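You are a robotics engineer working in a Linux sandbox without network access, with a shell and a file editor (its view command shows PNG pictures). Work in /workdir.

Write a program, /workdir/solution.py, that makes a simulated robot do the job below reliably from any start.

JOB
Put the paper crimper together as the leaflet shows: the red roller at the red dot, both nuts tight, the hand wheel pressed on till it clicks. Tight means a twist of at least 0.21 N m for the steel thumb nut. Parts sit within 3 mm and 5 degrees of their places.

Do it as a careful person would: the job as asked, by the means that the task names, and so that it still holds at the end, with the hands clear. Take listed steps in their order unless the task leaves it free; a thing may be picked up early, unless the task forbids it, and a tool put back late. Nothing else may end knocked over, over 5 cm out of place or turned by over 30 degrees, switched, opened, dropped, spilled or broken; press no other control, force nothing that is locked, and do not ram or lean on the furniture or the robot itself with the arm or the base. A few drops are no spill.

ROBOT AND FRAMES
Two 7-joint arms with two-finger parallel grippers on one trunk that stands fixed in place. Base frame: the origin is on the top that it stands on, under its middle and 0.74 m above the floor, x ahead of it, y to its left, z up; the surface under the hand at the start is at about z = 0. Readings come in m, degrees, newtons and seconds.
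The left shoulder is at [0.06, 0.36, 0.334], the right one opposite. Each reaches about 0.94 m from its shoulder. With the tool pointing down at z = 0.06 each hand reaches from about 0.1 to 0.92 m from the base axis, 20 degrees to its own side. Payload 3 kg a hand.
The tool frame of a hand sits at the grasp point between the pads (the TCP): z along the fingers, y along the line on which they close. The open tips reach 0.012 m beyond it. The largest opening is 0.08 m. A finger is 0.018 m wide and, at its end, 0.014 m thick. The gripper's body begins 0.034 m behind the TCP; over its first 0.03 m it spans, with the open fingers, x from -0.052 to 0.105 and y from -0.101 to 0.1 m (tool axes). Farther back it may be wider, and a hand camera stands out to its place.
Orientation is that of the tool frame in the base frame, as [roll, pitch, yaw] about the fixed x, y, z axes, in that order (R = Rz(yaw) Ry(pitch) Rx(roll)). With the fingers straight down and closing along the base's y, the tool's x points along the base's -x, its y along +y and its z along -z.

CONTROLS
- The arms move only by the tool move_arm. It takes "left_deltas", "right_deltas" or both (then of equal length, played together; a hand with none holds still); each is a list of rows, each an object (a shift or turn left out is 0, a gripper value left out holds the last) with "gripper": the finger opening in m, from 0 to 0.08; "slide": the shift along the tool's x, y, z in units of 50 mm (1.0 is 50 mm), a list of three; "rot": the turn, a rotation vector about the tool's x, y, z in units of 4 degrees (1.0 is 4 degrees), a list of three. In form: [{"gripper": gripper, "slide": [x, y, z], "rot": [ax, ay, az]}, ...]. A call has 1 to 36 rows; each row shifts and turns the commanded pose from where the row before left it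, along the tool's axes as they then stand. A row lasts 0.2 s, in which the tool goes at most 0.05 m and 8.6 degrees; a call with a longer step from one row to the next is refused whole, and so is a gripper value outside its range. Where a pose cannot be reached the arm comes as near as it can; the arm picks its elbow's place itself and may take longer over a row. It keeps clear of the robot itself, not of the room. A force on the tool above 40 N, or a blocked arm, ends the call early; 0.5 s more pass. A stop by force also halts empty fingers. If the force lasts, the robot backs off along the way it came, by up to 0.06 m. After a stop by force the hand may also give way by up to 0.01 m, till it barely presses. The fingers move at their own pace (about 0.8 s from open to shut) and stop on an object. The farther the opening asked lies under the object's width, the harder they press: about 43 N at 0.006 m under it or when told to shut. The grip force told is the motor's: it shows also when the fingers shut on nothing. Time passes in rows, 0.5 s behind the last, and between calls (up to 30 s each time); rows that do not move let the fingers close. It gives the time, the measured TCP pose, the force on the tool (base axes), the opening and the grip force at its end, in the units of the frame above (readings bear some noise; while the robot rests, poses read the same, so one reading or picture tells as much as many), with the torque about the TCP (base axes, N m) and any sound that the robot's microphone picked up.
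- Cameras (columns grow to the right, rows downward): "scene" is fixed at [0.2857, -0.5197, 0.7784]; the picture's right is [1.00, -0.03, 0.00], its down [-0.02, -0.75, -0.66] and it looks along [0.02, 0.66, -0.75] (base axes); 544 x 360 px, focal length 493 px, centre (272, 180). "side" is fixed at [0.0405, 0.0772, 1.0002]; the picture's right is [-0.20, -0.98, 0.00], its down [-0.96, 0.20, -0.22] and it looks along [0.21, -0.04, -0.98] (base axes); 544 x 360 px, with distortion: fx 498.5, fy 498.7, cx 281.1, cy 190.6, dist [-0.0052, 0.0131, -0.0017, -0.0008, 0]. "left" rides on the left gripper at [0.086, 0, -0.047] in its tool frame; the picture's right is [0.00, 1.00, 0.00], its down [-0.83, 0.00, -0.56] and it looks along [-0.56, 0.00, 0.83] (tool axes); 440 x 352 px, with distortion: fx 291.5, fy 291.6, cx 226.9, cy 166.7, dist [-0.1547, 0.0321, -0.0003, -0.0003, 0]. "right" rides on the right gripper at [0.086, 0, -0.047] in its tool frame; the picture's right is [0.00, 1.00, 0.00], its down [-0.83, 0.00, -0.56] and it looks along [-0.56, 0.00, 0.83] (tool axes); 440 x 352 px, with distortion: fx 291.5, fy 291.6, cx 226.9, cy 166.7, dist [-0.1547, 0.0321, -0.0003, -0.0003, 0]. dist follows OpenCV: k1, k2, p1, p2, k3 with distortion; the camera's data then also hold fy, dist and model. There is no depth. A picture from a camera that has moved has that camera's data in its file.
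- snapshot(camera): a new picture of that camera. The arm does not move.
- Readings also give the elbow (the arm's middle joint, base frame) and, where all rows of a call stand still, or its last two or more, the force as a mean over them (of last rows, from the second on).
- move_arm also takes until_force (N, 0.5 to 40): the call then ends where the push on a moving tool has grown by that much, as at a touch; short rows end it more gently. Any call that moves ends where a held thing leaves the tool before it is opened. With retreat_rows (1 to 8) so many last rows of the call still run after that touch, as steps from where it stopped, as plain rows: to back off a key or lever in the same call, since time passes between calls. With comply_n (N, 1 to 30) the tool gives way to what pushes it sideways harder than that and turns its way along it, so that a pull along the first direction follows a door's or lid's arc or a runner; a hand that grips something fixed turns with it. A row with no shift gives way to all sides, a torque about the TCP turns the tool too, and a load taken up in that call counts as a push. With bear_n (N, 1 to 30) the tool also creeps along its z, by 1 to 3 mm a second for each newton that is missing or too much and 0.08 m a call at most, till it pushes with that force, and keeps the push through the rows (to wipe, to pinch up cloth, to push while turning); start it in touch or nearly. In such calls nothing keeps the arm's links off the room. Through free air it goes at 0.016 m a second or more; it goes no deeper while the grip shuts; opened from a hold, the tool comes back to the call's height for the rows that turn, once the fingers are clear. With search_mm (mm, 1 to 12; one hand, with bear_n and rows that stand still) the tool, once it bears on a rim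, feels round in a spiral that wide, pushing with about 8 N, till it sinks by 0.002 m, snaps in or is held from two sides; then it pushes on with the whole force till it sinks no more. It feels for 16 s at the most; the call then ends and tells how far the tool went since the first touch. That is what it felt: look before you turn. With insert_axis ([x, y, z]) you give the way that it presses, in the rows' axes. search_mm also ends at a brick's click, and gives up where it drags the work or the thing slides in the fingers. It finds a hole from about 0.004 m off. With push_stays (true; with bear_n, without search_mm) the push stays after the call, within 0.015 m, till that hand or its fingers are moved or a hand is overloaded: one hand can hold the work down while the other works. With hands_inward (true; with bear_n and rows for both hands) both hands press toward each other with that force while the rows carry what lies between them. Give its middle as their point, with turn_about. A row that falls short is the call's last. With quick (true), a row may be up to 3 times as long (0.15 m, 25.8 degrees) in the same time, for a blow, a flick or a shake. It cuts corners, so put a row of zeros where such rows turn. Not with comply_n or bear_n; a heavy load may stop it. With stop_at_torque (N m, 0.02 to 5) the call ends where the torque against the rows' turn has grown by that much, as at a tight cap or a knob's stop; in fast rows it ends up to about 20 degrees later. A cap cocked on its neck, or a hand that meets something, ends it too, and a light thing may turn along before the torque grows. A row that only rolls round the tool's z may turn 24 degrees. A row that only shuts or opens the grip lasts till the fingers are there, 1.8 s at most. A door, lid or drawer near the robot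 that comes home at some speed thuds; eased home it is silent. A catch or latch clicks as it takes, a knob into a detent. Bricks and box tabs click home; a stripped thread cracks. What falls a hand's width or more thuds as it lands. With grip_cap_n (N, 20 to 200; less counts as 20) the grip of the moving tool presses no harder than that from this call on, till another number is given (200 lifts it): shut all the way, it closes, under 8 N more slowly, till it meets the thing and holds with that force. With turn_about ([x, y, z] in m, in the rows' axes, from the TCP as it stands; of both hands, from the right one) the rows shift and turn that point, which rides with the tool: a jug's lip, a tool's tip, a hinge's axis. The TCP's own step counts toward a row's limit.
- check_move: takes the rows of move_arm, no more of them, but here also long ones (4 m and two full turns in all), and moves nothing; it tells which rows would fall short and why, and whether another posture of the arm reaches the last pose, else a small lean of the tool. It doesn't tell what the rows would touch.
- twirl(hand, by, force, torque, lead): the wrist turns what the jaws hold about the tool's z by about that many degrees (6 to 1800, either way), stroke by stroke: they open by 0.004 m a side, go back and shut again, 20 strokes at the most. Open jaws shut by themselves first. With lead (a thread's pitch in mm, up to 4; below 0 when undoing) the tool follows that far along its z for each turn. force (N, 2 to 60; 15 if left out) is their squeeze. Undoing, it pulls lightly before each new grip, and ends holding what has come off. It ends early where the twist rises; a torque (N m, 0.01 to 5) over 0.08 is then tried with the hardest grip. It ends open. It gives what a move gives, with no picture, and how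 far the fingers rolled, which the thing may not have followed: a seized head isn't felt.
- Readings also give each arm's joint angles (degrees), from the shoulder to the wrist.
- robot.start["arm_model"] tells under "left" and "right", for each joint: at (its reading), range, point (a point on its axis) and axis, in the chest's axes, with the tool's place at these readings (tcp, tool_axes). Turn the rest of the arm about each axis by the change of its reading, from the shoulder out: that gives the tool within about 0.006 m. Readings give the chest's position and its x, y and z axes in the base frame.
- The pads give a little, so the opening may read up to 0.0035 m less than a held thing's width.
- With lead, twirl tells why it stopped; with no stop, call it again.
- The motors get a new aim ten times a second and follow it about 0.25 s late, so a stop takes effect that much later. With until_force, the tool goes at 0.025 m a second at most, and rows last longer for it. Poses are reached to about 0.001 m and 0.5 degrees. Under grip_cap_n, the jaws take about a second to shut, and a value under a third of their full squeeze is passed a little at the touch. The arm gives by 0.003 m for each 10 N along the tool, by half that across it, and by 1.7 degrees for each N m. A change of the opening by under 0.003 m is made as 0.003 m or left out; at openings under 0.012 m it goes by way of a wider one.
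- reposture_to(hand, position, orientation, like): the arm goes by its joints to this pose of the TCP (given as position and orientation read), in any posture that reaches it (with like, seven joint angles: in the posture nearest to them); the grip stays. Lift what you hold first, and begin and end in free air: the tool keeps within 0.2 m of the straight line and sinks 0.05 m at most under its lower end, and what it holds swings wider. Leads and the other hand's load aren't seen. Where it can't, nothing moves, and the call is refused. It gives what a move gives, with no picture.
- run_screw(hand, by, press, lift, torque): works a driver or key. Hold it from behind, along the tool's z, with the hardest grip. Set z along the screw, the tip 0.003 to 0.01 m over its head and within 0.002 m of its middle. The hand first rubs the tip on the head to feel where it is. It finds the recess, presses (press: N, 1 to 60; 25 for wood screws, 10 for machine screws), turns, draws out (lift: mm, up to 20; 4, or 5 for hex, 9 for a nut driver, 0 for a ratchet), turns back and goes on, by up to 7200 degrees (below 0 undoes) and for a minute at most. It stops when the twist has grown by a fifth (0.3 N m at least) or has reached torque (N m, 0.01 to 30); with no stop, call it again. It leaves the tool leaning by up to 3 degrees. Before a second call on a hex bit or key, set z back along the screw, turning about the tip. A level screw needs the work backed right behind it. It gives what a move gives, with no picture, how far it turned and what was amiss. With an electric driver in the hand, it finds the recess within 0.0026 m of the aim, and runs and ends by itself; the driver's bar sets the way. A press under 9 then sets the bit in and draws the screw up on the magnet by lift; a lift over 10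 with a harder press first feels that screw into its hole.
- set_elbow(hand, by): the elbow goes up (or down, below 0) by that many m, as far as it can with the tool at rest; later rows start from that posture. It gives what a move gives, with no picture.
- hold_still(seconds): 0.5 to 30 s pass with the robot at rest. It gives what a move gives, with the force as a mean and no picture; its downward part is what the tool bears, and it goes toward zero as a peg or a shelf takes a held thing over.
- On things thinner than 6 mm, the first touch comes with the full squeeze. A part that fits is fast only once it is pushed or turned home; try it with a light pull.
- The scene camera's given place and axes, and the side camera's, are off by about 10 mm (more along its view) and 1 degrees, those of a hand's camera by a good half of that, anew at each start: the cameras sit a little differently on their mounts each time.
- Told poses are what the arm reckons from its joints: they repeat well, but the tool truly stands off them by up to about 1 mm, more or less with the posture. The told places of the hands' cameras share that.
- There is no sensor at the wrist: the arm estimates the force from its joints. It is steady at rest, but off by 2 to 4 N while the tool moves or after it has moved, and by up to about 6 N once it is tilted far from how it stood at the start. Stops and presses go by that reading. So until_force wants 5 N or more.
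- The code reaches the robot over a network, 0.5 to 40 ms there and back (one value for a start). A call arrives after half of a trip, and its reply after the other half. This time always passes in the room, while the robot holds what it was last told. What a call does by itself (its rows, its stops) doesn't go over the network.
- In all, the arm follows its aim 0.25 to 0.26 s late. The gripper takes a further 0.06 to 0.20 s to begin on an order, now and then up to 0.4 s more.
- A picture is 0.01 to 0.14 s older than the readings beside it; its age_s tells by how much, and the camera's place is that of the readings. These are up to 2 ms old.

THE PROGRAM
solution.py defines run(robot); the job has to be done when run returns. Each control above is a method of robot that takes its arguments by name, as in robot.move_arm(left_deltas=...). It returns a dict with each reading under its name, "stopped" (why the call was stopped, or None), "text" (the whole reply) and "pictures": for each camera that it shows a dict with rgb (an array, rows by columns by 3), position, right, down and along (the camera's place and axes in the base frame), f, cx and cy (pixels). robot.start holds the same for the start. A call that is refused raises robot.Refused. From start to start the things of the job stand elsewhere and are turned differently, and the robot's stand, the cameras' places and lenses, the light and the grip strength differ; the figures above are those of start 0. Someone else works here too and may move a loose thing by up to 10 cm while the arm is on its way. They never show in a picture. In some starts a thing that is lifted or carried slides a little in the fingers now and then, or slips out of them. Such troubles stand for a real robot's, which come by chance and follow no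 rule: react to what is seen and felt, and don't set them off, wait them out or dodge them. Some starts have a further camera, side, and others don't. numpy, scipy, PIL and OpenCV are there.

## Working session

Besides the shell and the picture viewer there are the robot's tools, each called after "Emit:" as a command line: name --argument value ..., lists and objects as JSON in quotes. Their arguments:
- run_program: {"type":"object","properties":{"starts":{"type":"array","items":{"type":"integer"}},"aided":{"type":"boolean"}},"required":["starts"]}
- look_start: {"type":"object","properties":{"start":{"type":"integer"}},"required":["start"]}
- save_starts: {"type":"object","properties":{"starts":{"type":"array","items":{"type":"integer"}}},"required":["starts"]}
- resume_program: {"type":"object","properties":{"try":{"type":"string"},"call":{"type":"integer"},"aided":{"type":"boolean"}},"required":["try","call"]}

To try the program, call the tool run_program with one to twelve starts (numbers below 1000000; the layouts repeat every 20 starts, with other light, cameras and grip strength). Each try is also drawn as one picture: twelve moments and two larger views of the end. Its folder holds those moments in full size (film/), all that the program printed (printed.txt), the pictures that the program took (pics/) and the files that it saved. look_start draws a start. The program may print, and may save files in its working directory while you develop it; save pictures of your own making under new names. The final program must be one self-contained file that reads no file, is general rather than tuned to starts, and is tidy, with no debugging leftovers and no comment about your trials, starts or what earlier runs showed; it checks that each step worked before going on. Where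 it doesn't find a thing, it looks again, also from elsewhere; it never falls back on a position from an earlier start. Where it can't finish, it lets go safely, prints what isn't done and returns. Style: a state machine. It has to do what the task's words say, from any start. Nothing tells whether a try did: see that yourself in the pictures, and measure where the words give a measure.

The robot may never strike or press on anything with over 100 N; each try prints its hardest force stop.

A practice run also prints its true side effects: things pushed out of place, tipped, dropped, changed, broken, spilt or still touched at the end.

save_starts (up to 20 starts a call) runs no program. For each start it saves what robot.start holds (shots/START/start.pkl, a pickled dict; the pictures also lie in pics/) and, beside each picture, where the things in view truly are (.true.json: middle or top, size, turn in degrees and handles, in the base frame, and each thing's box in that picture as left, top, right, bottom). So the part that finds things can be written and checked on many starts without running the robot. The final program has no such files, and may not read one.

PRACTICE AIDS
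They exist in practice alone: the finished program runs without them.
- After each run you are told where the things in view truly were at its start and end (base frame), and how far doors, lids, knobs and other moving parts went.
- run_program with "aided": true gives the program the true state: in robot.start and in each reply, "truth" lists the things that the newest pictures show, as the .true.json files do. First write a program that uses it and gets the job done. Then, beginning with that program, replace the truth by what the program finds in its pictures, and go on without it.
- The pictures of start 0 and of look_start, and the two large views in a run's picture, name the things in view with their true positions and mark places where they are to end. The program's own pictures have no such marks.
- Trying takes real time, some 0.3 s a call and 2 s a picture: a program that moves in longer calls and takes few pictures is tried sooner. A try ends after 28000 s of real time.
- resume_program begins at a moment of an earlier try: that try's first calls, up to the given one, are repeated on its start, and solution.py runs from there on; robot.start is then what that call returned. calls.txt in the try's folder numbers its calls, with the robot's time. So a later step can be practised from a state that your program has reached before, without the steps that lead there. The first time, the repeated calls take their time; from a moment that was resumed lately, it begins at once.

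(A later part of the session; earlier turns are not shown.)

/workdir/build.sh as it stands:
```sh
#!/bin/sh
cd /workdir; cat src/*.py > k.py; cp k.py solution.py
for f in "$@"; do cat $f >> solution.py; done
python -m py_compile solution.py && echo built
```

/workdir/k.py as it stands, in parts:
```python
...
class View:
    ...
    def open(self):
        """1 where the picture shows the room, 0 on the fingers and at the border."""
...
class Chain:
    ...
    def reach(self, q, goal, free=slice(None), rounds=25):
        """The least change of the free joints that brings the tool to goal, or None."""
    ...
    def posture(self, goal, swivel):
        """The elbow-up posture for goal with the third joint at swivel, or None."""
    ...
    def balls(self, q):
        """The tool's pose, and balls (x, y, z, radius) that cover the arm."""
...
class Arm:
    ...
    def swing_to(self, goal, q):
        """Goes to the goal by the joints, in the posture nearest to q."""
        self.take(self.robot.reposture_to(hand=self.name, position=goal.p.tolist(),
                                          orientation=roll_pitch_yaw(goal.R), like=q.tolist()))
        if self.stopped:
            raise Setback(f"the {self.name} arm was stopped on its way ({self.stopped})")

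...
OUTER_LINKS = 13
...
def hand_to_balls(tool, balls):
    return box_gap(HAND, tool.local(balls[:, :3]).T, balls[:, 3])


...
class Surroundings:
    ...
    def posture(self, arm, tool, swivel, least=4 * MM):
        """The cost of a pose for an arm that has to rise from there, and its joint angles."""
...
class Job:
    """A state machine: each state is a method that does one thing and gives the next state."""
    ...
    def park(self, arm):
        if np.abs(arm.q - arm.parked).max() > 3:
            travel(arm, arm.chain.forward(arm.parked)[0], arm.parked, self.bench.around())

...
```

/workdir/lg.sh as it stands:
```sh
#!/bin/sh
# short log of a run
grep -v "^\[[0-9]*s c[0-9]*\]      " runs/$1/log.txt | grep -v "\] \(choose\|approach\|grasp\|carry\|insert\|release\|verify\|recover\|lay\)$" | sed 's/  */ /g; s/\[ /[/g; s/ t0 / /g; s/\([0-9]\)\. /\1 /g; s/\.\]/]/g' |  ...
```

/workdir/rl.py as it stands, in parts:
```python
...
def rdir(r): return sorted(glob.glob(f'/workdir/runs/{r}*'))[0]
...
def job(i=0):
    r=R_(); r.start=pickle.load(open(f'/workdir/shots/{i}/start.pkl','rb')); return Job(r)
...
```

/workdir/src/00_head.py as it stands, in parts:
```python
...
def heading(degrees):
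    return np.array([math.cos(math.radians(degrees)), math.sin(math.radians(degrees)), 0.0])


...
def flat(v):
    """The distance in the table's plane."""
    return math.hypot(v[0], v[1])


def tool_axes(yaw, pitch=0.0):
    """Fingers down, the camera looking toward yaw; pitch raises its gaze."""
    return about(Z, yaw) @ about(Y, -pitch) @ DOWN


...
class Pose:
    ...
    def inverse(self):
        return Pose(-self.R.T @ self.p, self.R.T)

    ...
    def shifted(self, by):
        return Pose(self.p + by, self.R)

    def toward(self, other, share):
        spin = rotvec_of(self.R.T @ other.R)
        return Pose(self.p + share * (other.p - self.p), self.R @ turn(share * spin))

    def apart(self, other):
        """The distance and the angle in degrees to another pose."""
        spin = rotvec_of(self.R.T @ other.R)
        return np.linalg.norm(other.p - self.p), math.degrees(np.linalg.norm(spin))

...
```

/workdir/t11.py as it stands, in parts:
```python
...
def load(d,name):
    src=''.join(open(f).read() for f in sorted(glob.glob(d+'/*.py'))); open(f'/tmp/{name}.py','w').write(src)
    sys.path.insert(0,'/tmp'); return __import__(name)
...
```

Emit:
run_program --starts '[9,6,17,7]' --aided true

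```text
start 9: the program ran to its end; ended at 1644 s after 840 calls; force stops 0; side effects: none; picture: runs/032_start9/film.png
truly, at the start (base frame, m): brass bush middle [0.286, 0.323, 0.008], turned 129.0 degrees; brass bush middle [0.457, 0.019, 0.01], turned -60.0 degrees; spacer sleeve middle [0.417, 0.411, 0.066], turned -67.0 degrees; idle roller middle [0.491, 0.267, 0.055], turned -7.0 degrees; brass bush middle [0.407, 0.181, 0.026], turned 15.0 degrees; brass bush middle [0.3, -0.096, 0.018], turned -56.0 degrees; spacer sleeve middle [0.477, -0.079, 0.066], turned -88.0 degrees; drive roller middle [0.512, 0.091, 0.015], turned -11.0 degrees; bearing plate middle [0.284, -0.028, 0.005], turned 115.0 degrees; steel thumb nut middle [0.285, 0.253, 0.009], turned -106.0 degrees; steel thumb nut middle [0.412, 0.047, 0.009], turned 73.0 degrees; hand wheel middle [0.482, 0.137, 0.014], turned -147.0 degrees; paper crimper leaflet middle [0.639, 0.175, 0.133], turned -90.0 degrees; parts block middle [0.4, 0.371, 0.022], turned -67.0 degrees; parts block middle [0.444, -0.05, 0.022], turned -88.0 degrees; brass thumb nut middle [0.508, -0.23, 0.009], turned 90.0 degrees
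truly, at the end (base frame, m): brass bush middle [0.408, 0.16, 0.109], turned 118.0 degrees; brass bush middle [0.408, 0.191, 0.109], turned -11.0 degrees; spacer sleeve middle [0.408, 0.242, 0.058], turned -87.0 degrees; idle roller middle [0.408, 0.19, 0.062], turned 61.0 degrees; brass bush middle [0.408, 0.16, 0.019], turned 25.0 degrees; brass bush middle [0.408, 0.19, 0.019], turned 15.0 degrees; spacer sleeve middle [0.408, 0.109, 0.058], turned -37.0 degrees; drive roller middle [0.408, 0.16, 0.069], turned 66.0 degrees; bearing plate middle [0.408, 0.175, 0.103], turned 90.0 degrees; steel thumb nut middle [0.408, 0.109, 0.117], turned -148.0 degrees; steel thumb nut middle [0.408, 0.241, 0.117], turned 88.0 degrees; hand wheel middle [0.482, 0.138, 0.014], turned -147.0 degrees
lower bush: in place
lower bush: in place
carry: the right hand did not arrive (stopped in row 5 (right hand): the held thing left the tool; the commanded pose is now the measured one)
red roller: in place
idle roller: in place
sleeve: in place
sleeve: in place
plate: in place
upper bush: in place
carry: the right arm was stopped on its way (stopped (right hand): the held thing left the tool; the commanded pose is now the measured one)
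carry: the right arm was stopped on its way (stopped (right hand): the held thing left the tool; the commanded pose is now the measured one)
upper bush: in place
thumb nut: in place
thumb nut: in place
choose: there is no way to bring the hand wheel to its place
choose: there is no way to bring the hand wheel to its place
choose: there is no way to bring the hand wheel to its place
choose: there is no way to bring the hand wheel to its place
choose: there is no way to bring the hand wheel to its place
choose: there is no way to bring the hand wheel to its place
choose: there is no way to bring the hand wheel to its place
choose: there is no way to bring the hand wheel to its place
choose: there is no way to bring the hand wheel to its place
Not done: hand wheel.

start 6: the program ran to its end; ended at 701 s after 434 calls; force stops 0; side effects: none; picture: runs/032_start6/film.png
truly, at the start (base frame, m): brass bush middle [0.339, 0.073, 0.026], turned -96.0 degrees; brass bush middle [0.325, 0.216, 0.008], turned 31.0 degrees; spacer sleeve middle [0.42, 0.324, 0.066], turned -87.0 degrees; idle roller middle [0.493, 0.354, 0.055], turned -18.0 degrees; brass bush middle [0.202, -0.097, 0.008], turned -28.0 degrees; brass bush middle [0.328, 0.013, 0.026], turned -115.0 degrees; spacer sleeve middle [0.335, -0.202, 0.066], turned -89.0 degrees; drive roller middle [0.397, 0.003, 0.062], turned -90.0 degrees; bearing plate middle [0.17, 0.092, 0.005], turned 33.0 degrees; steel thumb nut middle [0.197, 0.24, 0.009], turned -135.0 degrees; steel thumb nut middle [0.314, -0.061, 0.009], turned -125.0 degrees; hand wheel middle [0.421, 0.17, 0.014], turned -165.0 degrees; paper crimper leaflet middle [0.582, 0.067, 0.133], turned -88.0 degrees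; parts block middle [0.391, 0.291, 0.022], turned -87.0 degrees; parts block middle [0.304, -0.171, 0.022], turned -89.0 degrees
truly, at the end (base frame, m): brass bush middle [0.358, 0.091, 0.019], turned 64.0 degrees; brass bush middle [0.26, 0.255, 0.008], turned -89.0 degrees; spacer sleeve middle [0.358, 0.141, 0.058], turned -125.0 degrees; idle roller middle [0.357, 0.09, 0.062], turned -134.0 degrees; brass bush middle [0.358, 0.06, 0.019], turned 89.0 degrees; brass bush middle [0.359, 0.06, 0.109], turned 5.0 degrees; spacer sleeve middle [0.358, 0.009, 0.058], turned 141.0 degrees; drive roller middle [0.359, 0.059, 0.069], turned -90.0 degrees; bearing plate middle [0.358, 0.075, 0.103], turned -90.0 degrees; steel thumb nut middle [0.197, 0.241, 0.009], turned -135.0 degrees; steel thumb nut middle [0.314, -0.061, 0.009], turned -125.0 degrees; hand wheel middle [0.421, 0.17, 0.014], turned -165.0 degrees
lower bush: in place
lower bush: in place
red roller: in place
idle roller: in place
sleeve: in place
insert: the sleeve is not in the hand
plate: in place
upper bush: in place
approach: the left arm cannot get down there
approach: the bush is no longer where it was
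grasp: the left hand did not arrive (stopped in row 8 (left hand): the held thing left the tool; the commanded pose is now the measured one)
lay: the left arm cannot get down there
lay: the left arm cannot get down there
lay: the left arm cannot get down there
lay: the left arm cannot get down there
lay: the left arm cannot get down there
lay: the left arm cannot get down there
Not done: upper bush, thumb nut, thumb nut, hand wheel.

start 17: the program ran to its end; ended at 1088 s after 528 calls; force stops 0; side effects: none; picture: runs/032_start17/film.png
truly, at the start (base frame, m): brass bush middle [0.239, 0.182, 0.008], turned -110.0 degrees; brass bush middle [0.334, 0.092, 0.01], turned 94.0 degrees; spacer sleeve middle [0.483, 0.322, 0.066], turned -95.0 degrees; idle roller middle [0.461, 0.121, 0.055], turned 90.0 degrees; brass bush middle [0.412, -0.071, 0.008], turned -18.0 degrees; brass bush middle [0.462, 0.166, 0.008], turned -42.0 degrees; spacer sleeve middle [0.469, -0.163, 0.066], turned -83.0 degrees; drive roller middle [0.431, -0.237, 0.062], turned 158.0 degrees; bearing plate middle [0.185, 0.109, 0.005], turned -13.0 degrees; steel thumb nut middle [0.327, 0.231, 0.009], turned -130.0 degrees; steel thumb nut middle [0.338, -0.049, 0.009], turned 163.0 degrees; hand wheel middle [0.491, 0.012, 0.014], turned -166.0 degrees; parts block middle [0.449, 0.294, 0.022], turned -95.0 degrees; paper crimper leaflet middle [0.637, 0.061, 0.133], turned -91.0 degrees; parts block middle [0.434, -0.135, 0.022], turned -83.0 degrees; brass thumb nut middle [0.508, -0.33, 0.009], turned 90.0 degrees
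truly, at the end (base frame, m): brass bush middle [0.408, 0.06, 0.019], turned -152.0 degrees; brass bush middle [0.408, 0.06, 0.109], turned 28.0 degrees; spacer sleeve middle [0.408, 0.141, 0.058], turned 126.0 degrees; idle roller middle [0.408, 0.09, 0.062], turned 175.0 degrees; brass bush middle [0.408, 0.091, 0.109], turned 50.0 degrees; brass bush middle [0.408, 0.09, 0.019], turned -164.0 degrees; spacer sleeve middle [0.408, 0.009, 0.058], turned -33.0 degrees; drive roller middle [0.408, 0.06, 0.069], turned 159.0 degrees; bearing plate middle [0.408, 0.075, 0.103], turned -90.0 degrees; steel thumb nut middle [0.408, 0.141, 0.117], turned -154.0 degrees; steel thumb nut middle [0.408, 0.009, 0.117], turned 129.0 degrees; hand wheel middle [0.408, 0.06, 0.133], turned 54.0 degrees
lower bush: in place
lower bush: in place
red roller: in place
idle roller: in place
sleeve: in place
sleeve: in place
plate: in place
upper bush: in place
upper bush: in place
thumb nut: in place
thumb nut: in place
hand wheel: in place
The crimper is put together.

start 7: the program ran to its end; ended at 530 s after 399 calls; force stops 0; side effects: none; picture: runs/032_start7/film.png
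truly, at the start (base frame, m): brass bush middle [0.307, 0.115, 0.008], turned 106.0 degrees; brass bush middle [0.31, 0.241, 0.008], turned 10.0 degrees; spacer sleeve middle [0.476, 0.311, 0.066], turned -91.0 degrees; idle roller middle [0.58, 0.37, 0.055], turned -168.0 degrees; brass bush middle [0.287, 0.177, 0.008], turned -121.0 degrees; brass bush middle [0.238, -0.084, 0.008], turned 175.0 degrees; spacer sleeve middle [0.452, -0.182, 0.066], turned -100.0 degrees; drive roller middle [0.487, -0.028, 0.015], turned -90.0 degrees; bearing plate middle [0.255, 0.306, 0.005], turned -102.0 degrees; steel thumb nut middle [0.334, 0.162, 0.009], turned 168.0 degrees; steel thumb nut middle [0.256, -0.038, 0.009], turned 58.0 degrees; hand wheel middle [0.488, 0.139, 0.014], turned -105.0 degrees; paper crimper leaflet middle [0.641, 0.07, 0.133], turned -89.0 degrees; parts block middle [0.427, -0.147, 0.022], turned -100.0 degrees; brass thumb nut middle [0.508, -0.33, 0.009], turned 90.0 degrees; parts block middle [0.444, 0.281, 0.022], turned -91.0 degrees
truly, at the end (base frame, m): brass bush middle [0.408, 0.091, 0.019], turned 164.0 degrees; brass bush middle [0.31, 0.241, 0.008], turned 10.0 degrees; spacer sleeve middle [0.408, 0.141, 0.058], turned -61.0 degrees; idle roller middle [0.408, 0.092, 0.062], turned 82.0 degrees; brass bush middle [0.408, 0.06, 0.019], turned -74.0 degrees; brass bush middle [0.238, -0.084, 0.008], turned 175.0 degrees; spacer sleeve middle [0.408, 0.009, 0.058], turned 129.0 degrees; drive roller middle [0.408, 0.06, 0.069], turned -19.0 degrees; bearing plate middle [0.255, 0.306, 0.005], turned -102.0 degrees; steel thumb nut middle [0.334, 0.162, 0.009], turned 168.0 degrees; steel thumb nut middle [0.256, -0.038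, 0.009], turned 58.0 degrees; hand wheel middle [0.488, 0.139, 0.014], turned -105.0 degrees; parts block middle [0.444, 0.281, 0.022], turned -91.0 degrees
lower bush: in place
lower bush: in place
carry: the left arm finds no clear way
red roller: in place
idle roller: in place
sleeve: in place
sleeve: in place
approach: the left arm cannot get down there
approach: the left arm cannot get down there
approach: the left arm cannot get down there
approach: the left arm cannot get down there
approach: the left arm cannot get down there
approach: the left arm cannot get down there
approach: the left arm cannot get down there
approach: the left arm cannot get down there
approach: the left arm cannot get down there
finish: the left arm finds no clear way
Not done: plate, upper bush, upper bush, thumb nut, thumb nut, hand wheel.
```

```bash
cd /workdir; ./lg.sh 032_start7 220 | grep -v "seating\|true seat\|over seat\| err " | tail -50; grep -n "check \|REFUSED" runs/032_start7/log.txt | cut -c1-330 | head -20
```

```text
[259s c283] PLAN 1s left plate[254.8 305.2 5 ] s0.70 -> ('plate', 0) cost 5.1 hold [62.3 0 21 ] | yaw78 pit-10 o54 c3.0 | yaw-90 pit-10 o54 c0.2
[260s c284] REFUSED reposture_to it found no way there; nothing moved
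[260s c285] REFUSED reposture_to it found no way there; nothing moved
[262s c289] check left hand would fall short: row 1, 2, 3, 4, 5, 6, 7, 8, 9 (row 1: the arm would meet the robot's body; short by 0.02 m and 0.0 degrees; another posture of the arm reaches the last pose)
[262s c289] SETBACK the left arm cannot get down there
[262s c289] survey
[267s c301] walls [746.4 533 ] dot True base [408.9 75.4 9 ] 90.1 plate[255.2 305.3 5 ] s0.70; hand wheel[489 138.5 13.5] s0.57; bush[310.3 240.6 8 ] s0.64; bush[239.1 -83.6 8 ] s0.55; nut[334.7 161.9 9 ] s0.63; nut[257 
[269s c301] PLAN 1s left plate[255.2 305.3 5 ] s0.70 -> ('plate', 0) cost 5.4 hold [2.7 0 10.1] | yaw-102 pit15 o54 c4.4 | yaw-90 pit15 o54 c0.5
[269s c302] REFUSED reposture_to it found no way there; nothing moved
[269s c303] REFUSED reposture_to it found no way there; nothing moved
[271s c307] check left hand would fall short: row 1, 2, 3, 4, 5, 6, 7, 8, 9 (row 1: the arm would meet the robot's body; short by 0.029 m and 0.0 degrees; no clear posture reaches the last pose from here; it does with 
[271s c307] SETBACK the left arm cannot get down there
[271s c307] survey
[277s c319] walls [746.4 533 ] dot True base [408.9 75.4 9 ] 90.1 plate[255 305.4 5 ] s0.70; hand wheel[489.2 138.4 13.5] s0.57; bush[310.5 240.6 8 ] s0.64; bush[239.1 -83.6 8 ] s0.55; nut[334.8 161.9 9 ] s0.63; nut[257 
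[278s c319] PLAN 1s left plate[255 305.4 5 ] s0.70 -> ('plate', 0) cost 5.6 hold [-36.7 0 16.5] | yaw-102 pit10 o54 c3.9 | yaw-90 pit10 o54 c0.4
[278s c320] REFUSED reposture_to it found no way there; nothing moved
[278s c321] REFUSED reposture_to it found no way there; nothing moved
[280s c325] check left hand would fall short: row 1, 2, 3, 4, 5, 6, 7, 8, 9 (row 1: the arm would meet the robot's body; short by 0.023 m and 0.0 degrees; another posture of the arm reaches the last pose)
[280s c325] SETBACK the left arm cannot get down there
[280s c325] survey
[286s c337] walls [746.4 533 ] dot True base [408.9 75.4 9 ] 90.1 plate[255.1 305.4 5 ] s0.70; hand wheel[489.2 138.5 13.5] s0.57; bush[310.4 240.7 8 ] s0.64; bush[239.1 -83.6 8 ] s0.55; nut[334.7 162.1 9 ] s0.63; nut[25
[288s c337] PLAN 2s left plate[255.1 305.4 5 ] s0.70 -> ('plate', 0) cost 6.0 hold [-27.8 0 3.3] | yaw78 pit-15 o54 c3.9 | yaw90 pit-15 o54 c0.9
[288s c338] REFUSED reposture_to it found no way there; nothing moved
[289s c339] REFUSED reposture_to it found no way there; nothing moved
[289s c340] REFUSED reposture_to it found no way there; nothing moved
[291s c345] check left hand would fall short: row 2, 3, 4, 5, 6, 7, 8, 9, 10, 11 (row 2: the arm would meet the robot's body; short by 0.009 m and 0.0 degrees; no clear posture reaches the last pose from here; it does 
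[291s c345] SETBACK the left arm cannot get down there
[291s c345] survey
[297s c357] walls [746.4 533 ] dot True base [408.9 75.4 9 ] 90.1 plate[255.2 305.2 5 ] s0.70; hand wheel[489.1 138.7 13.5] s0.57; bush[310.6 240.8 8 ] s0.64; bush[239.1 -83.6 8 ] s0.55; nut[334.8 162.1 9 ] s0.63; nut[25
[299s c357] PLAN 1s left plate[255.2 305.2 5 ] s0.70 -> ('plate', 0) cost 6.1 hold [-65.5 0 -6.8] | yaw78 pit-15 o54 c3.6 | yaw-90 pit-15 o54 c0.3
[299s c358] REFUSED reposture_to it found no way there; nothing moved
[299s c359] REFUSED reposture_to it found no way there; nothing moved
[299s c360] REFUSED reposture_to it found no way there; nothing moved
[302s c365] check left hand would fall short: row 2, 3, 4, 5, 6, 7, 8, 9, 10, 11 (row 2: the arm would meet the robot's body; short by 0.004 m and 0.0 degrees; another posture of the arm reaches the last pose)
[302s c365] SETBACK the left arm cannot get down there
[302s c365] survey
[309s c377] walls [746.4 533 ] dot True base [408.9 75.4 9 ] 90.1 plate[255.2 305.5 5 ] s0.70; hand wheel[489 138.6 13.5] s0.57; bush[310.5 240.8 8 ] s0.64; bush[239.1 -83.6 8 ] s0.55; nut[334.8 162 9 ] s0.63; nut[257 -3
[312s c377] PLAN 3s left plate[255.2 305.5 5 ] s0.70 -> ('plate', 0) cost 6.5 hold [-62.3 0 21 ] | yaw-102 pit10 o54 c3.9 | yaw-90 pit10 o54 c0.6
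[313s c378] REFUSED reposture_to it found no way there; nothing moved
[313s c379] REFUSED reposture_to it found no way there; nothing moved
[314s c383] check left hand would fall short: row 1, 2, 3, 4, 5, 6, 7, 8, 9 (row 1: the arm would meet the robot's body; short by 0.019 m and 0.0 degrees; another posture of the arm reaches the last pose)
[314s c383] SETBACK the left arm cannot get down there
[314s c383] survey
[320s c395] walls [746.4 533 ] dot True base [408.9 75.4 9 ] 90.1 plate[255.2 305.2 5 ] s0.70; hand wheel[489.2 138.4 13.5] s0.57; bush[310.5 240.6 8 ] s0.64; bush[239.1 -83.6 8 ] s0.55; nut[335 161.9 9 ] s0.63; nut[257 
[322s c395] PLAN 2s left plate[255.2 305.2 5 ] s0.70 -> ('plate', 0) cost 6.4 hold [42.4 0 32.1] | yaw78 pit-25 o54 c3.7 | yaw-90 pit-25 o54 c0.6
[324s c399] check left hand would fall short: row 1, 2, 3, 4, 5, 6 (row 1: joint 2, 4 at its end (1 is at the shoulder); short by 0.02 m and 0.0 degrees; another posture of the arm reaches the last pose)
[324s c399] SETBACK the left arm cannot get down there
[324s c399] give_up
[324s c399] finish
[324s c399] END cpu 86
109:[158s c104]    REFUSED reposture_to it found no way there; nothing moved
111:[158s c106]    REFUSED reposture_to it found no way there; nothing moved
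113:[159s c108]    REFUSED reposture_to it found no way there; nothing moved
115:[159s c110]    REFUSED reposture_to it found no way there; nothing moved
117:[160s c112]    REFUSED reposture_to it found no way there; nothing moved
119:[161s c114]    REFUSED reposture_to it found no way there; nothing moved
121:[162s c116]    REFUSED reposture_to it found no way there; nothing moved
123:[162s c118]    REFUSED reposture_to it found no way there; nothing moved
126:[163s c121]    REFUSED reposture_to it found no way there; nothing moved
129:[164s c124]    REFUSED reposture_to it found no way there; nothing moved
130:[164s c125]    REFUSED reposture_to it found no way there; nothing moved
131:[164s c126]    REFUSED reposture_to it found no way there; nothing moved
132:[165s c127]    REFUSED reposture_to it found no way there; nothing moved
134:[165s c129]    REFUSED reposture_to it found no way there; nothing moved
136:[166s c131]    REFUSED reposture_to it found no way there; nothing moved
138:[166s c133]    REFUSED reposture_to it found no way there; nothing moved
140:[167s c135]    REFUSED reposture_to it found no way there; nothing moved
142:[167s c137]    REFUSED reposture_to it found no way there; nothing moved
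145:[168s c140]    REFUSED reposture_to it found no way there; nothing moved
148:[169s c143]    REFUSED reposture_to it found no way there; nothing moved
```

```bash
cd /workdir && ./lg.sh 032_start6 220 | grep -v "seating\|true seat\|over seat\| err " | tail -42 | head -32; grep -n "check \|REFUSED" runs/032_start6/log.txt | cut -c1-330 | head -4
```

```text
[296s c261] survey
[303s c273] walls [692.3 533 ] dot True base [358.1 75 9 ] 90.0 hand wheel[421.9 169.6 13.5] s0.54; nut[314.2 -61.3 9 ] s0.69; nut[196.9 240.3 9 ] s0.60; bush[324.5 215.5 8 ] t180 s0.73
[312s c273] PLAN 9s left bush[324.5 215.5 8 ] t180 s0.73 -> table[510 355 8] t180 cost 3.1 hold [0.5 0 7 ] | yaw70 pit-8 o35 c1.2 | yaw-45 pit-8 o35 c0.8
[323s c290] inspect
[330s c305] walls [692.3 533 ] dot True base [358.1 75 9 ] 90.0 hand wheel[421.9 169.6 13.5] s0.54; nut[314.2 -61.3 9 ] s0.69; nut[196.9 240.3 9 ] s0.60; bush[510.7 355.3 8 ] t180 s0.65
[337s c305] PLAN 7s left bush[510.7 355.3 8 ] t180 s0.65 -> table[210 55 12.5] t110 cost 10.6 hold [-0.4 0 9.6] | yaw-30 pit24 o35 c1.1 | yaw-90 pit-46 o35 c7.3
[341s c312] GONE bush[510.7 355.3 8 ] t180 s0.65 ([0.571, 0.346, 0.008], 180)
[341s c312] SETBACK the bush is no longer where it was
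[341s c314] survey
[348s c327] walls [692.3 533 ] dot True base [358.1 75 9 ] 90.0 hand wheel[421.4 170 13.5] s0.54; nut[314.2 -61.3 9 ] s0.69; nut[196.9 240.3 9 ] s0.60; bush[605 341.4 8 ] t180 s0.64
[353s c327] PLAN 5s left bush[605 341.4 8 ] t180 s0.64 -> table[525 355 8] t180 cost 7.5 hold [-3 0 9.7] | yaw130 pit-32 o35 c3.5 | yaw45 pit-32 o35 c1.0
[353s c327] inspect
[356s c331] walls [692.3 533 ] dot True base [358.1 75 9 ] 90.0 hand wheel[421.4 170 13.5] s0.54; nut[314.2 -61.3 9 ] s0.69; nut[196.9 240.3 9 ] s0.60; bush[605.2 341.3 8 ] t180 s0.67
[366s c331] PLAN 10s left bush[605.2 341.3 8 ] t180 s0.67 -> table[210 55 8] t180 cost 7.9 hold [-2.9 0 9.7] | yaw130 pit-36 o35 c2.9 | yaw90 pit-36 o35 c1.9
[380s c350] inspect
[387s c364] walls [692.3 533 ] dot True base [358.1 75 9 ] 90.0 hand wheel[421.4 170 13.5] s0.54; nut[314.2 -61.3 9 ] s0.69; nut[196.9 240.3 9 ] s0.60; bush[210.5 55.8 8 ] t180 s0.68
[393s c364] PLAN 6s left bush[210.5 55.8 8 ] t180 s0.68 -> table[210 55 12.5] t110 cost 8.8 hold [-0.4 0 9.6] | yaw-90 pit24 o35 c1.7 | yaw90 pit-46 o35 c4.9
[399s c375] SETBACK the left hand did not arrive (stopped in row 8 (left hand): the held thing left the tool; the commanded pose is now the measured one)
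[400s c377] survey
[407s c390] walls [692.3 533 ] dot True base [358.1 75 9 ] 90.0 hand wheel[421.9 169.9 13.5] s0.54; nut[314.2 -61.3 9 ] s0.69; nut[196.9 240.3 9 ] s0.60; bush[210.6 56.3 8 ] t180 s0.67
[412s c390] PLAN 5s left bush[210.6 56.3 8 ] t180 s0.67 -> table[210 55 12.5] t110 cost 8.8 hold [-0.4 0 9.6] | yaw-90 pit24 o35 c1.7 | yaw90 pit-46 o35 c4.9
[412s c390] inspect
[418s c403] walls [692.3 533 ] dot True base [358.1 75 9 ] 90.0 hand wheel[421.9 169.9 13.5] s0.54; nut[314.2 -61.3 9 ] s0.69; nut[196.9 240.3 9 ] s0.60; bush[210.3 56.2 8 ] t180 s0.69
[425s c403] PLAN 7s left bush[210.3 56.2 8 ] t180 s0.69 -> table[210 55 12.5] t110 cost 8.8 hold [-0.4 0 9.6] | yaw-90 pit24 o35 c1.7 | yaw90 pit-46 o35 c4.9
[432s c416] REFUSED reposture_to it found no way there; nothing moved
[432s c418] REFUSED reposture_to it found no way there; nothing moved
[433s c420] REFUSED reposture_to it found no way there; nothing moved
[436s c423] check left hand would fall short: row 1, 2, 3, 4, 5, 6, 7, 8, 9, 10, 11 (row 1: joint 4 at its end (1 is at the shoulder); short by 0.026 m and 0.0 degrees; another posture of the arm reaches the last pose)
[436s c423] SETBACK the left arm cannot get down there
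[436s c424] check left hand would fall short: row 2, 3, 4, 5, 7, 9 (row 2: joint 4 at its end (1 is at the shoulder); short by 0.015 m and 8.0 degrees; another posture of the arm reaches the last pose)
[436s c424] SETBACK the left arm cannot get down there
[436s c425] check left hand would fall short: row 2, 3, 4, 5, 7, 9 (row 2: joint 4 at its end (1 is at the shoulder); short by 0.015 m and 8.0 degrees; another posture of the arm reaches the last pose)
304:[294s c257]    REFUSED reposture_to it found no way there; nothing moved
307:[296s c261]    check left hand would fall short: row 1, 2, 3, 4, 5, 6, 7, 8 (row 1: the arm would meet the robot's body; short by 0.007 m and 0.0 degrees; another posture of the arm reaches the last pose)
463:[432s c416]    REFUSED reposture_to it found no way there; nothing moved
465:[432s c418]    REFUSED reposture_to it found no way there; nothing moved
```

```bash
cd /workdir && sed -n '284,290p' runs/032_start7/calls.txt | cut -c1-400; ls runs/032_start7; grep -n "c28[4-9]\]\|c30[2-7]\]" runs/032_start7/log.txt | cut -c1-260; sed -n 100,125p runs/032_start7/log.txt | cut -c1-200
```

```text
284 423.4 s snapshot
285 426.5 s move_arm
286 426.5 s snapshot
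287 429.4 s move_arm
288 429.4 s snapshot
289 431.0 s move_arm
290 431.0 s snapshot
calls.txt
film
film.png
log.txt
pics
printed.txt
solution.py
states.pkl
views.pkl
325:[260s c284]    REFUSED reposture_to it found no way there; nothing moved
326:[260s c285]    REFUSED reposture_to it found no way there; nothing moved
327:[261s c286]      repos l [268.2 368.6 278.8] w79.9 F [2.1, -1.0, 1.5]    
328:[261s c287]      move_ l [268.2 368.6 278.7] w54.0 F [2.1, -1.1, 1.3]    
329:[262s c289]    check left hand would fall short: row 1, 2, 3, 4, 5, 6, 7, 8, 9 (row 1: the arm would meet the robot's body; short by 0.02 m and 0.0 degrees; another posture of the arm reaches the last pose)
330:[262s c289]   SETBACK the left arm cannot get down there
331:[262s c289] recover
332:[262s c289] survey
344:[269s c302]    REFUSED reposture_to it found no way there; nothing moved
345:[269s c303]    REFUSED reposture_to it found no way there; nothing moved
346:[270s c304]      repos l [255.6 305.2 279.2] w79.9 F [0.3, -0.3, 1.0]    
347:[270s c305]      move_ l [255.6 305.2 279.1] w54.0 F [0.4, -0.4, 0.9]    
348:[271s c307]    check left hand would fall short: row 1, 2, 3, 4, 5, 6, 7, 8, 9 (row 1: the arm would meet the robot's body; short by 0.029 m and 0.0 degrees; no clear posture reaches the last pose from here; it does with 
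349:[271s c307]   SETBACK the left arm cannot get down there
350:[271s c307] recover
351:[271s c307] survey
[154s c97]      move_ l [498.7 -28.2  67.7] w43.9 F [1.4, 0.6, -0.3]    
[155s c98]   err [-0.2 -0.6  0. ]
[155s c98] grasp
[155s c99]      move_ l [497.9 -28.8  45.1] w43.9 F [1.5, 0.9, 0.3]    
[155s c100]      move_ l [497.2 -28.8  22.3] w43.9 F [1.5, 0.0, 1.5] {'until_force': 10}   
[156s c101]      move_ l [497.2 -28.7  22.2] w29.2 F [1.7, 0.1, 1.5]    
[157s c102]      move_ l [497.7 -28.6  46.6] w29.2 F [-0.5, -1.3, -1.3]    
[157s c102] carry
[157s c103]      move_ l [497.6 -27.9 197.7] w29.2 F [1.6, -0.9, -0.2]    
[158s c104]    REFUSED reposture_to it found no way there; nothing moved
[158s c105]      move_ l [497.6 -28.1 237.1] w29.2 F [0.8, -1.4, -1.8]    
[158s c106]    REFUSED reposture_to it found no way there; nothing moved
[159s c107]      move_ l [497.2 -27.7 287.2] w29.2 F [0.9, -1.6, -1.1]    
[159s c108]    REFUSED reposture_to it found no way there; nothing moved
[159s c109]      move_ l [496.9 -27.8 347.4] w29.2 F [0.1, -0.6, -1.1]    
[159s c110]    REFUSED reposture_to it found no way there; nothing moved
[160s c111]      move_ l [496.8 -28.1 417.2] w29.2 F [1.9, 0.5, -0.1]    
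[160s c112]    REFUSED reposture_to it found no way there; nothing moved
[161s c113]      repos l [359.7 110.7 359.7] w29.2 F [3.0, -0.2, 0.4]    
[161s c114]    REFUSED reposture_to it found no way there; nothing moved
[161s c115]      repos l [359.8 110.5 359.8] w29.2 F [3.0, -0.2, 0.2]    
[162s c116]    REFUSED reposture_to it found no way there; nothing moved
[162s c117]      repos l [359.8 110.5 359.8] w29.2 F [3.0, -0.2, 0.3]    
[162s c118]    REFUSED reposture_to it found no way there; nothing moved
[162s c119]      move_ l [359.9 110.6 369.8] w29.2 F [0.5, -2.4, -0.8]    
[163s c120]      repos l [360.1 110.5 360.2] w29.2 F [1.6, -0.6, -0.1]    
```

```bash
cd /workdir
cat > /tmp/exp.py <<'E'


def run(robot):
    import pickle
    j=Job(robot); out=[]
    j.park(j.right)
    a=j.left
    for yaw in (0,45,90,-45,-90,-135,180):
        for az in (0,-30,-60):
            sh=a.chain.points[0]*(1,1,0); d=heading(az)
            top=Pose(sh+0.40*d+0.30*Z,tool_axes(yaw)); q=a.chain.posture(top,0)
            try: a.swing_to(top,q)
            except Exception as e: print('skip',yaw,az,e); continue
            for z in (0.02,0.08,0.14,0.2,0.26,0.32):
                way=[a.aim,Pose(a.aim.p*(1,1,0)+z*Z,a.aim.R)]
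                way+=[way[1].shifted(-d*0.01*i) for i in range(1,33)]
                st=[h.inverse()@t for h,t in itertools.pairwise(way)]
                r=robot.check_move(left_deltas=[{"slide":(s.p/0.05).tolist()} for s in st])
                out.append(dict(hand='left',yaw=yaw,az=az,z=z,q=a.q,twin=a.twin.q,way=[(w.p,w.R) for w in way],text=r['text']))
    pickle.dump(out,open('probes.pkl','wb'))
E
./build.sh /tmp/exp.py
```

```text
built
```

Emit:
run_program --starts '[18]' --aided true

```text
start 18: the program ran to its end; ended at 54 s after 148 calls; force stops 0; side effects: none; picture: runs/033_start18/film.png
truly, at the start (base frame, m): brass bush middle [0.289, 0.275, 0.008], turned -116.0 degrees; brass bush middle [0.497, 0.214, 0.008], turned 10.0 degrees; spacer sleeve middle [0.483, 0.342, 0.066], turned -87.0 degrees; idle roller middle [0.414, 0.206, 0.055], turned 110.0 degrees; brass bush middle [0.365, 0.02, 0.008], turned -20.0 degrees; brass bush middle [0.382, -0.036, 0.008], turned 86.0 degrees; spacer sleeve middle [0.471, -0.19, 0.066], turned -99.0 degrees; drive roller middle [0.44, -0.014, 0.062], turned -60.0 degrees; bearing plate middle [0.281, 0.126, 0.005], turned -76.0 degrees; steel thumb nut middle [0.344, 0.249, 0.009], turned -143.0 degrees; steel thumb nut middle [0.337, -0.056, 0.009], turned 22.0 degrees; hand wheel middle [0.48, 0.077, 0.014], turned -93.0 degrees; paper crimper leaflet middle [0.643, 0.111, 0.133], turned -88.0 degrees; parts block middle [0.445, -0.155, 0.022], turned -99.0 degrees; heart tile middle [0.378, -0.283, 0.013], turned -86.0 degrees; brass thumb nut middle [0.508, -0.33, 0.009], turned 90.0 degrees
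truly, at the end (base frame, m): brass bush middle [0.289, 0.275, 0.008], turned -116.0 degrees; brass bush middle [0.497, 0.214, 0.008], turned 10.0 degrees; spacer sleeve middle [0.483, 0.342, 0.066], turned -87.0 degrees; idle roller middle [0.414, 0.206, 0.055], turned 110.0 degrees; brass bush middle [0.365, 0.02, 0.008], turned -20.0 degrees; brass bush middle [0.382, -0.036, 0.008], turned 86.0 degrees; spacer sleeve middle [0.471, -0.19, 0.066], turned -99.0 degrees; drive roller middle [0.44, -0.014, 0.062], turned -60.0 degrees; bearing plate middle [0.281, 0.126, 0.005], turned -76.0 degrees; steel thumb nut middle [0.344, 0.249, 0.009], turned -143.0 degrees; steel thumb nut middle [0.337, -0.056, 0.009], turned 22.0 degrees; hand wheel middle [0.48, 0.077, 0.014], turned -93.0 degrees; parts block middle [0.445, -0.155, 0.022], turned -99.0 degrees; heart tile middle [0.378, -0.283, 0.013], turned -86.0 degrees; paper crimper leaflet middle [0.643, 0.111, 0.133], turned -88.0 degrees
```

```bash
cd /workdir && cat > t29.py <<'E'
from rl import *
import re,sys
P=pickle.load(open(rdir(sys.argv[1])+'/probes.pkl','rb')); j=job(18)
print(j.left.chain.low,j.left.chain.high,j.left.chain.points[0])
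def follow(a,q,way):
    out=[]
    for h,t in itertools.pairwise(way):
        n=max(1,int(h.apart(t)[0]/.02))
        for i in range(n):
            q=a.chain.reach(q,h.toward(t,(i+1)/n))
            if q is None: return out
        out.append(q)
    return out
for x in P:
    a=getattr(j,x['hand']); way=[Pose(*w) for w in x['way']]; Q=follow(a,x['q'],way)
    m=re.search(r'\(row (\d+): (.*?); short by ([\d.]+) m and ([\d.]+)',x['text'])
    if not m: print(x['yaw'],x['az'],x['z'],'ok'); continue
    r=int(m[1]); 
    if r>len(Q): print(x['yaw'],x['az'],x['z'],'noik',m[2]); continue
    q=Q[r-1]; tool,b=a.chain.balls(q); own=b[OUTER_LINKS:]
    g=[hand_to_balls(tool,own[i:i+1]) for i in range(8)]; g2=cdist(b[:5,:3],own[:,:3])-b[:5,3:]-own[:,3]; i2=np.unravel_index(g2.argmin(),g2.shape)
    if x['az']==0 or len(sys.argv)>2: print(x['yaw'],x['az'],x['z'],'d%.0f'%(flat(way[r].p-a.chain.points[0])*1e3),m[2][-12:],m[3],'q2 %.0f q4 %.0f q6 %.0f'%(q[1],q[3],q[5]),'hand %d:%.0f'%(np.argmin(g),min(g)*1e3),'links %d-%d:%.0f'%(*i2,g2.min()*1e3))
E
python t29.py 033
```

```text
[-164.  -99. -164.    6. -164.  -33. -209.] [164.  99. 164. 174. 164. 179. 119.] [0.1 0.4 0.3]
0 0 0.02 d200 he shoulder) 0.012 q2 15 q4 184 q6 -20 hand 7:11 links 3-5:-18
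0 0 0.08 d240 he shoulder) 0.01 q2 -10 q4 183 q6 6 hand 6:62 links 3-5:31
0 0 0.14 d260 robot's body 0.006 q2 -28 q4 181 q6 27 hand 5:78 links 4-3:47
0 0 0.2 d250 robot's body 0.008 q2 -47 q4 180 q6 47 hand 5:67 links 4-3:52
0 0 0.26 d220 robot's body 0.005 q2 -66 q4 178 q6 67 hand 3:55 links 4-3:62
0 0 0.32 d160 robot's body 0.009 q2 -86 q4 175 q6 91 hand 3:9 links 4-3:80
45 0 0.02 d169 robot's body 0.004 q2 18 q4 188 q6 -26 hand 7:15 links 3-5:-48
45 0 0.08 d239 he shoulder) 0.011 q2 -10 q4 183 q6 6 hand 6:82 links 3-5:31
45 0 0.14 d259 he shoulder) 0.006 q2 -28 q4 181 q6 27 hand 5:96 links 4-3:46
45 0 0.2 d249 robot's body 0.008 q2 -47 q4 180 q6 47 hand 4:88 links 4-3:52
45 0 0.26 d219 robot's body 0.006 q2 -66 q4 178 q6 67 hand 4:57 links 4-3:61
45 0 0.32 d159 robot's body 0.004 q2 -86 q4 175 q6 91 hand 4:6 links 4-3:80
90 0 0.02 d200 he shoulder) 0.012 q2 16 q4 184 q6 -20 hand 7:14 links 3-5:-18
90 0 0.08 d240 he shoulder) 0.011 q2 -10 q4 184 q6 6 hand 5:65 links 3-5:30
90 0 0.14 d260 he shoulder) 0.006 q2 -28 q4 181 q6 27 hand 5:82 links 4-3:47
90 0 0.2 d250 robot's body 0.011 q2 -47 q4 180 q6 47 hand 5:72 links 4-3:51
90 0 0.26 d220 robot's body 0.006 q2 -66 q4 179 q6 67 hand 3:53 links 4-3:61
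90 0 0.32 d160 robot's body 0.009 q2 -87 q4 175 q6 91 hand 3:5 links 4-3:80
-45 0 0.02 d160 robot's body 0.011 q2 20 q4 189 q6 -29 hand 7:8 links 3-5:-57
-45 0 0.08 d240 he shoulder) 0.011 q2 -10 q4 183 q6 6 hand 6:83 links 3-5:31
-45 0 0.14 d270 robot's body 0.009 q2 -25 q4 179 q6 26 hand 5:106 links 4-3:58
-45 0 0.2 d250 robot's body 0.008 q2 -47 q4 180 q6 47 hand 3:89 links 4-3:53
-45 0 0.26 d210 robot's body 0.008 q2 -69 q4 180 q6 70 hand 3:47 links 4-3:55
-45 0 0.32 d160 robot's body 0.005 q2 -86 q4 175 q6 91 hand 3:6 links 4-3:80
-90 0 0.02 d200 he shoulder) 0.012 q2 15 q4 184 q6 -20 hand 7:14 links 3-5:-18
-90 0 0.08 d240 he shoulder) 0.01 q2 -10 q4 183 q6 6 hand 5:59 links 3-5:31
-90 0 0.14 d260 robot's body 0.006 q2 -28 q4 181 q6 27 hand 5:79 links 4-3:47
-90 0 0.2 d250 robot's body 0.008 q2 -47 q4 180 q6 47 hand 5:72 links 4-3:52
-90 0 0.26 d210 robot's body 0.01 q2 -69 q4 180 q6 70 hand 4:43 links 4-3:55
-90 0 0.32 d160 robot's body 0.009 q2 -86 q4 175 q6 91 hand 4:5 links 4-3:80
-135 0 0.02 d151 robot's body 0.009 q2 22 q4 190 q6 -32 hand 7:-0 links 3-5:-67
-135 0 0.08 d241 he shoulder) 0.011 q2 -10 q4 183 q6 6 hand 6:83 links 3-5:32
-135 0 0.14 d261 he shoulder) 0.006 q2 -28 q4 181 q6 27 hand 5:97 links 4-3:48
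-135 0 0.2 d251 robot's body 0.009 q2 -47 q4 180 q6 47 hand 4:89 links 4-3:53
-135 0 0.26 d221 robot's body 0.008 q2 -65 q4 178 q6 67 hand 4:57 links 4-3:62
-135 0 0.32 d141 he shoulder) 0.008 q2 -93 q4 176 q6 96 hand 4:-13 links 4-3:74
180 0 0.02 d150 robot's body 0.004 q2 22 q4 190 q6 -32 hand 7:15 links 3-5:-68
180 0 0.08 d270 he shoulder) 0.011 q2 -6 q4 178 q6 8 hand 6:147 links 3-5:60
180 0 0.14 d270 robot's body 0.008 q2 -26 q4 179 q6 26 hand 5:142 links 4-3:56
180 0 0.2 d250 robot's body 0.008 q2 -47 q4 180 q6 47 hand 5:122 links 4-3:52
180 0 0.26 d200 he shoulder) 0.011 q2 -73 q4 181 q6 73 hand 5:85 links 4-3:48
180 0 0.32 d140 he shoulder) 0.006 q2 -93 q4 176 q6 97 hand 4:33 links 4-3:74
```

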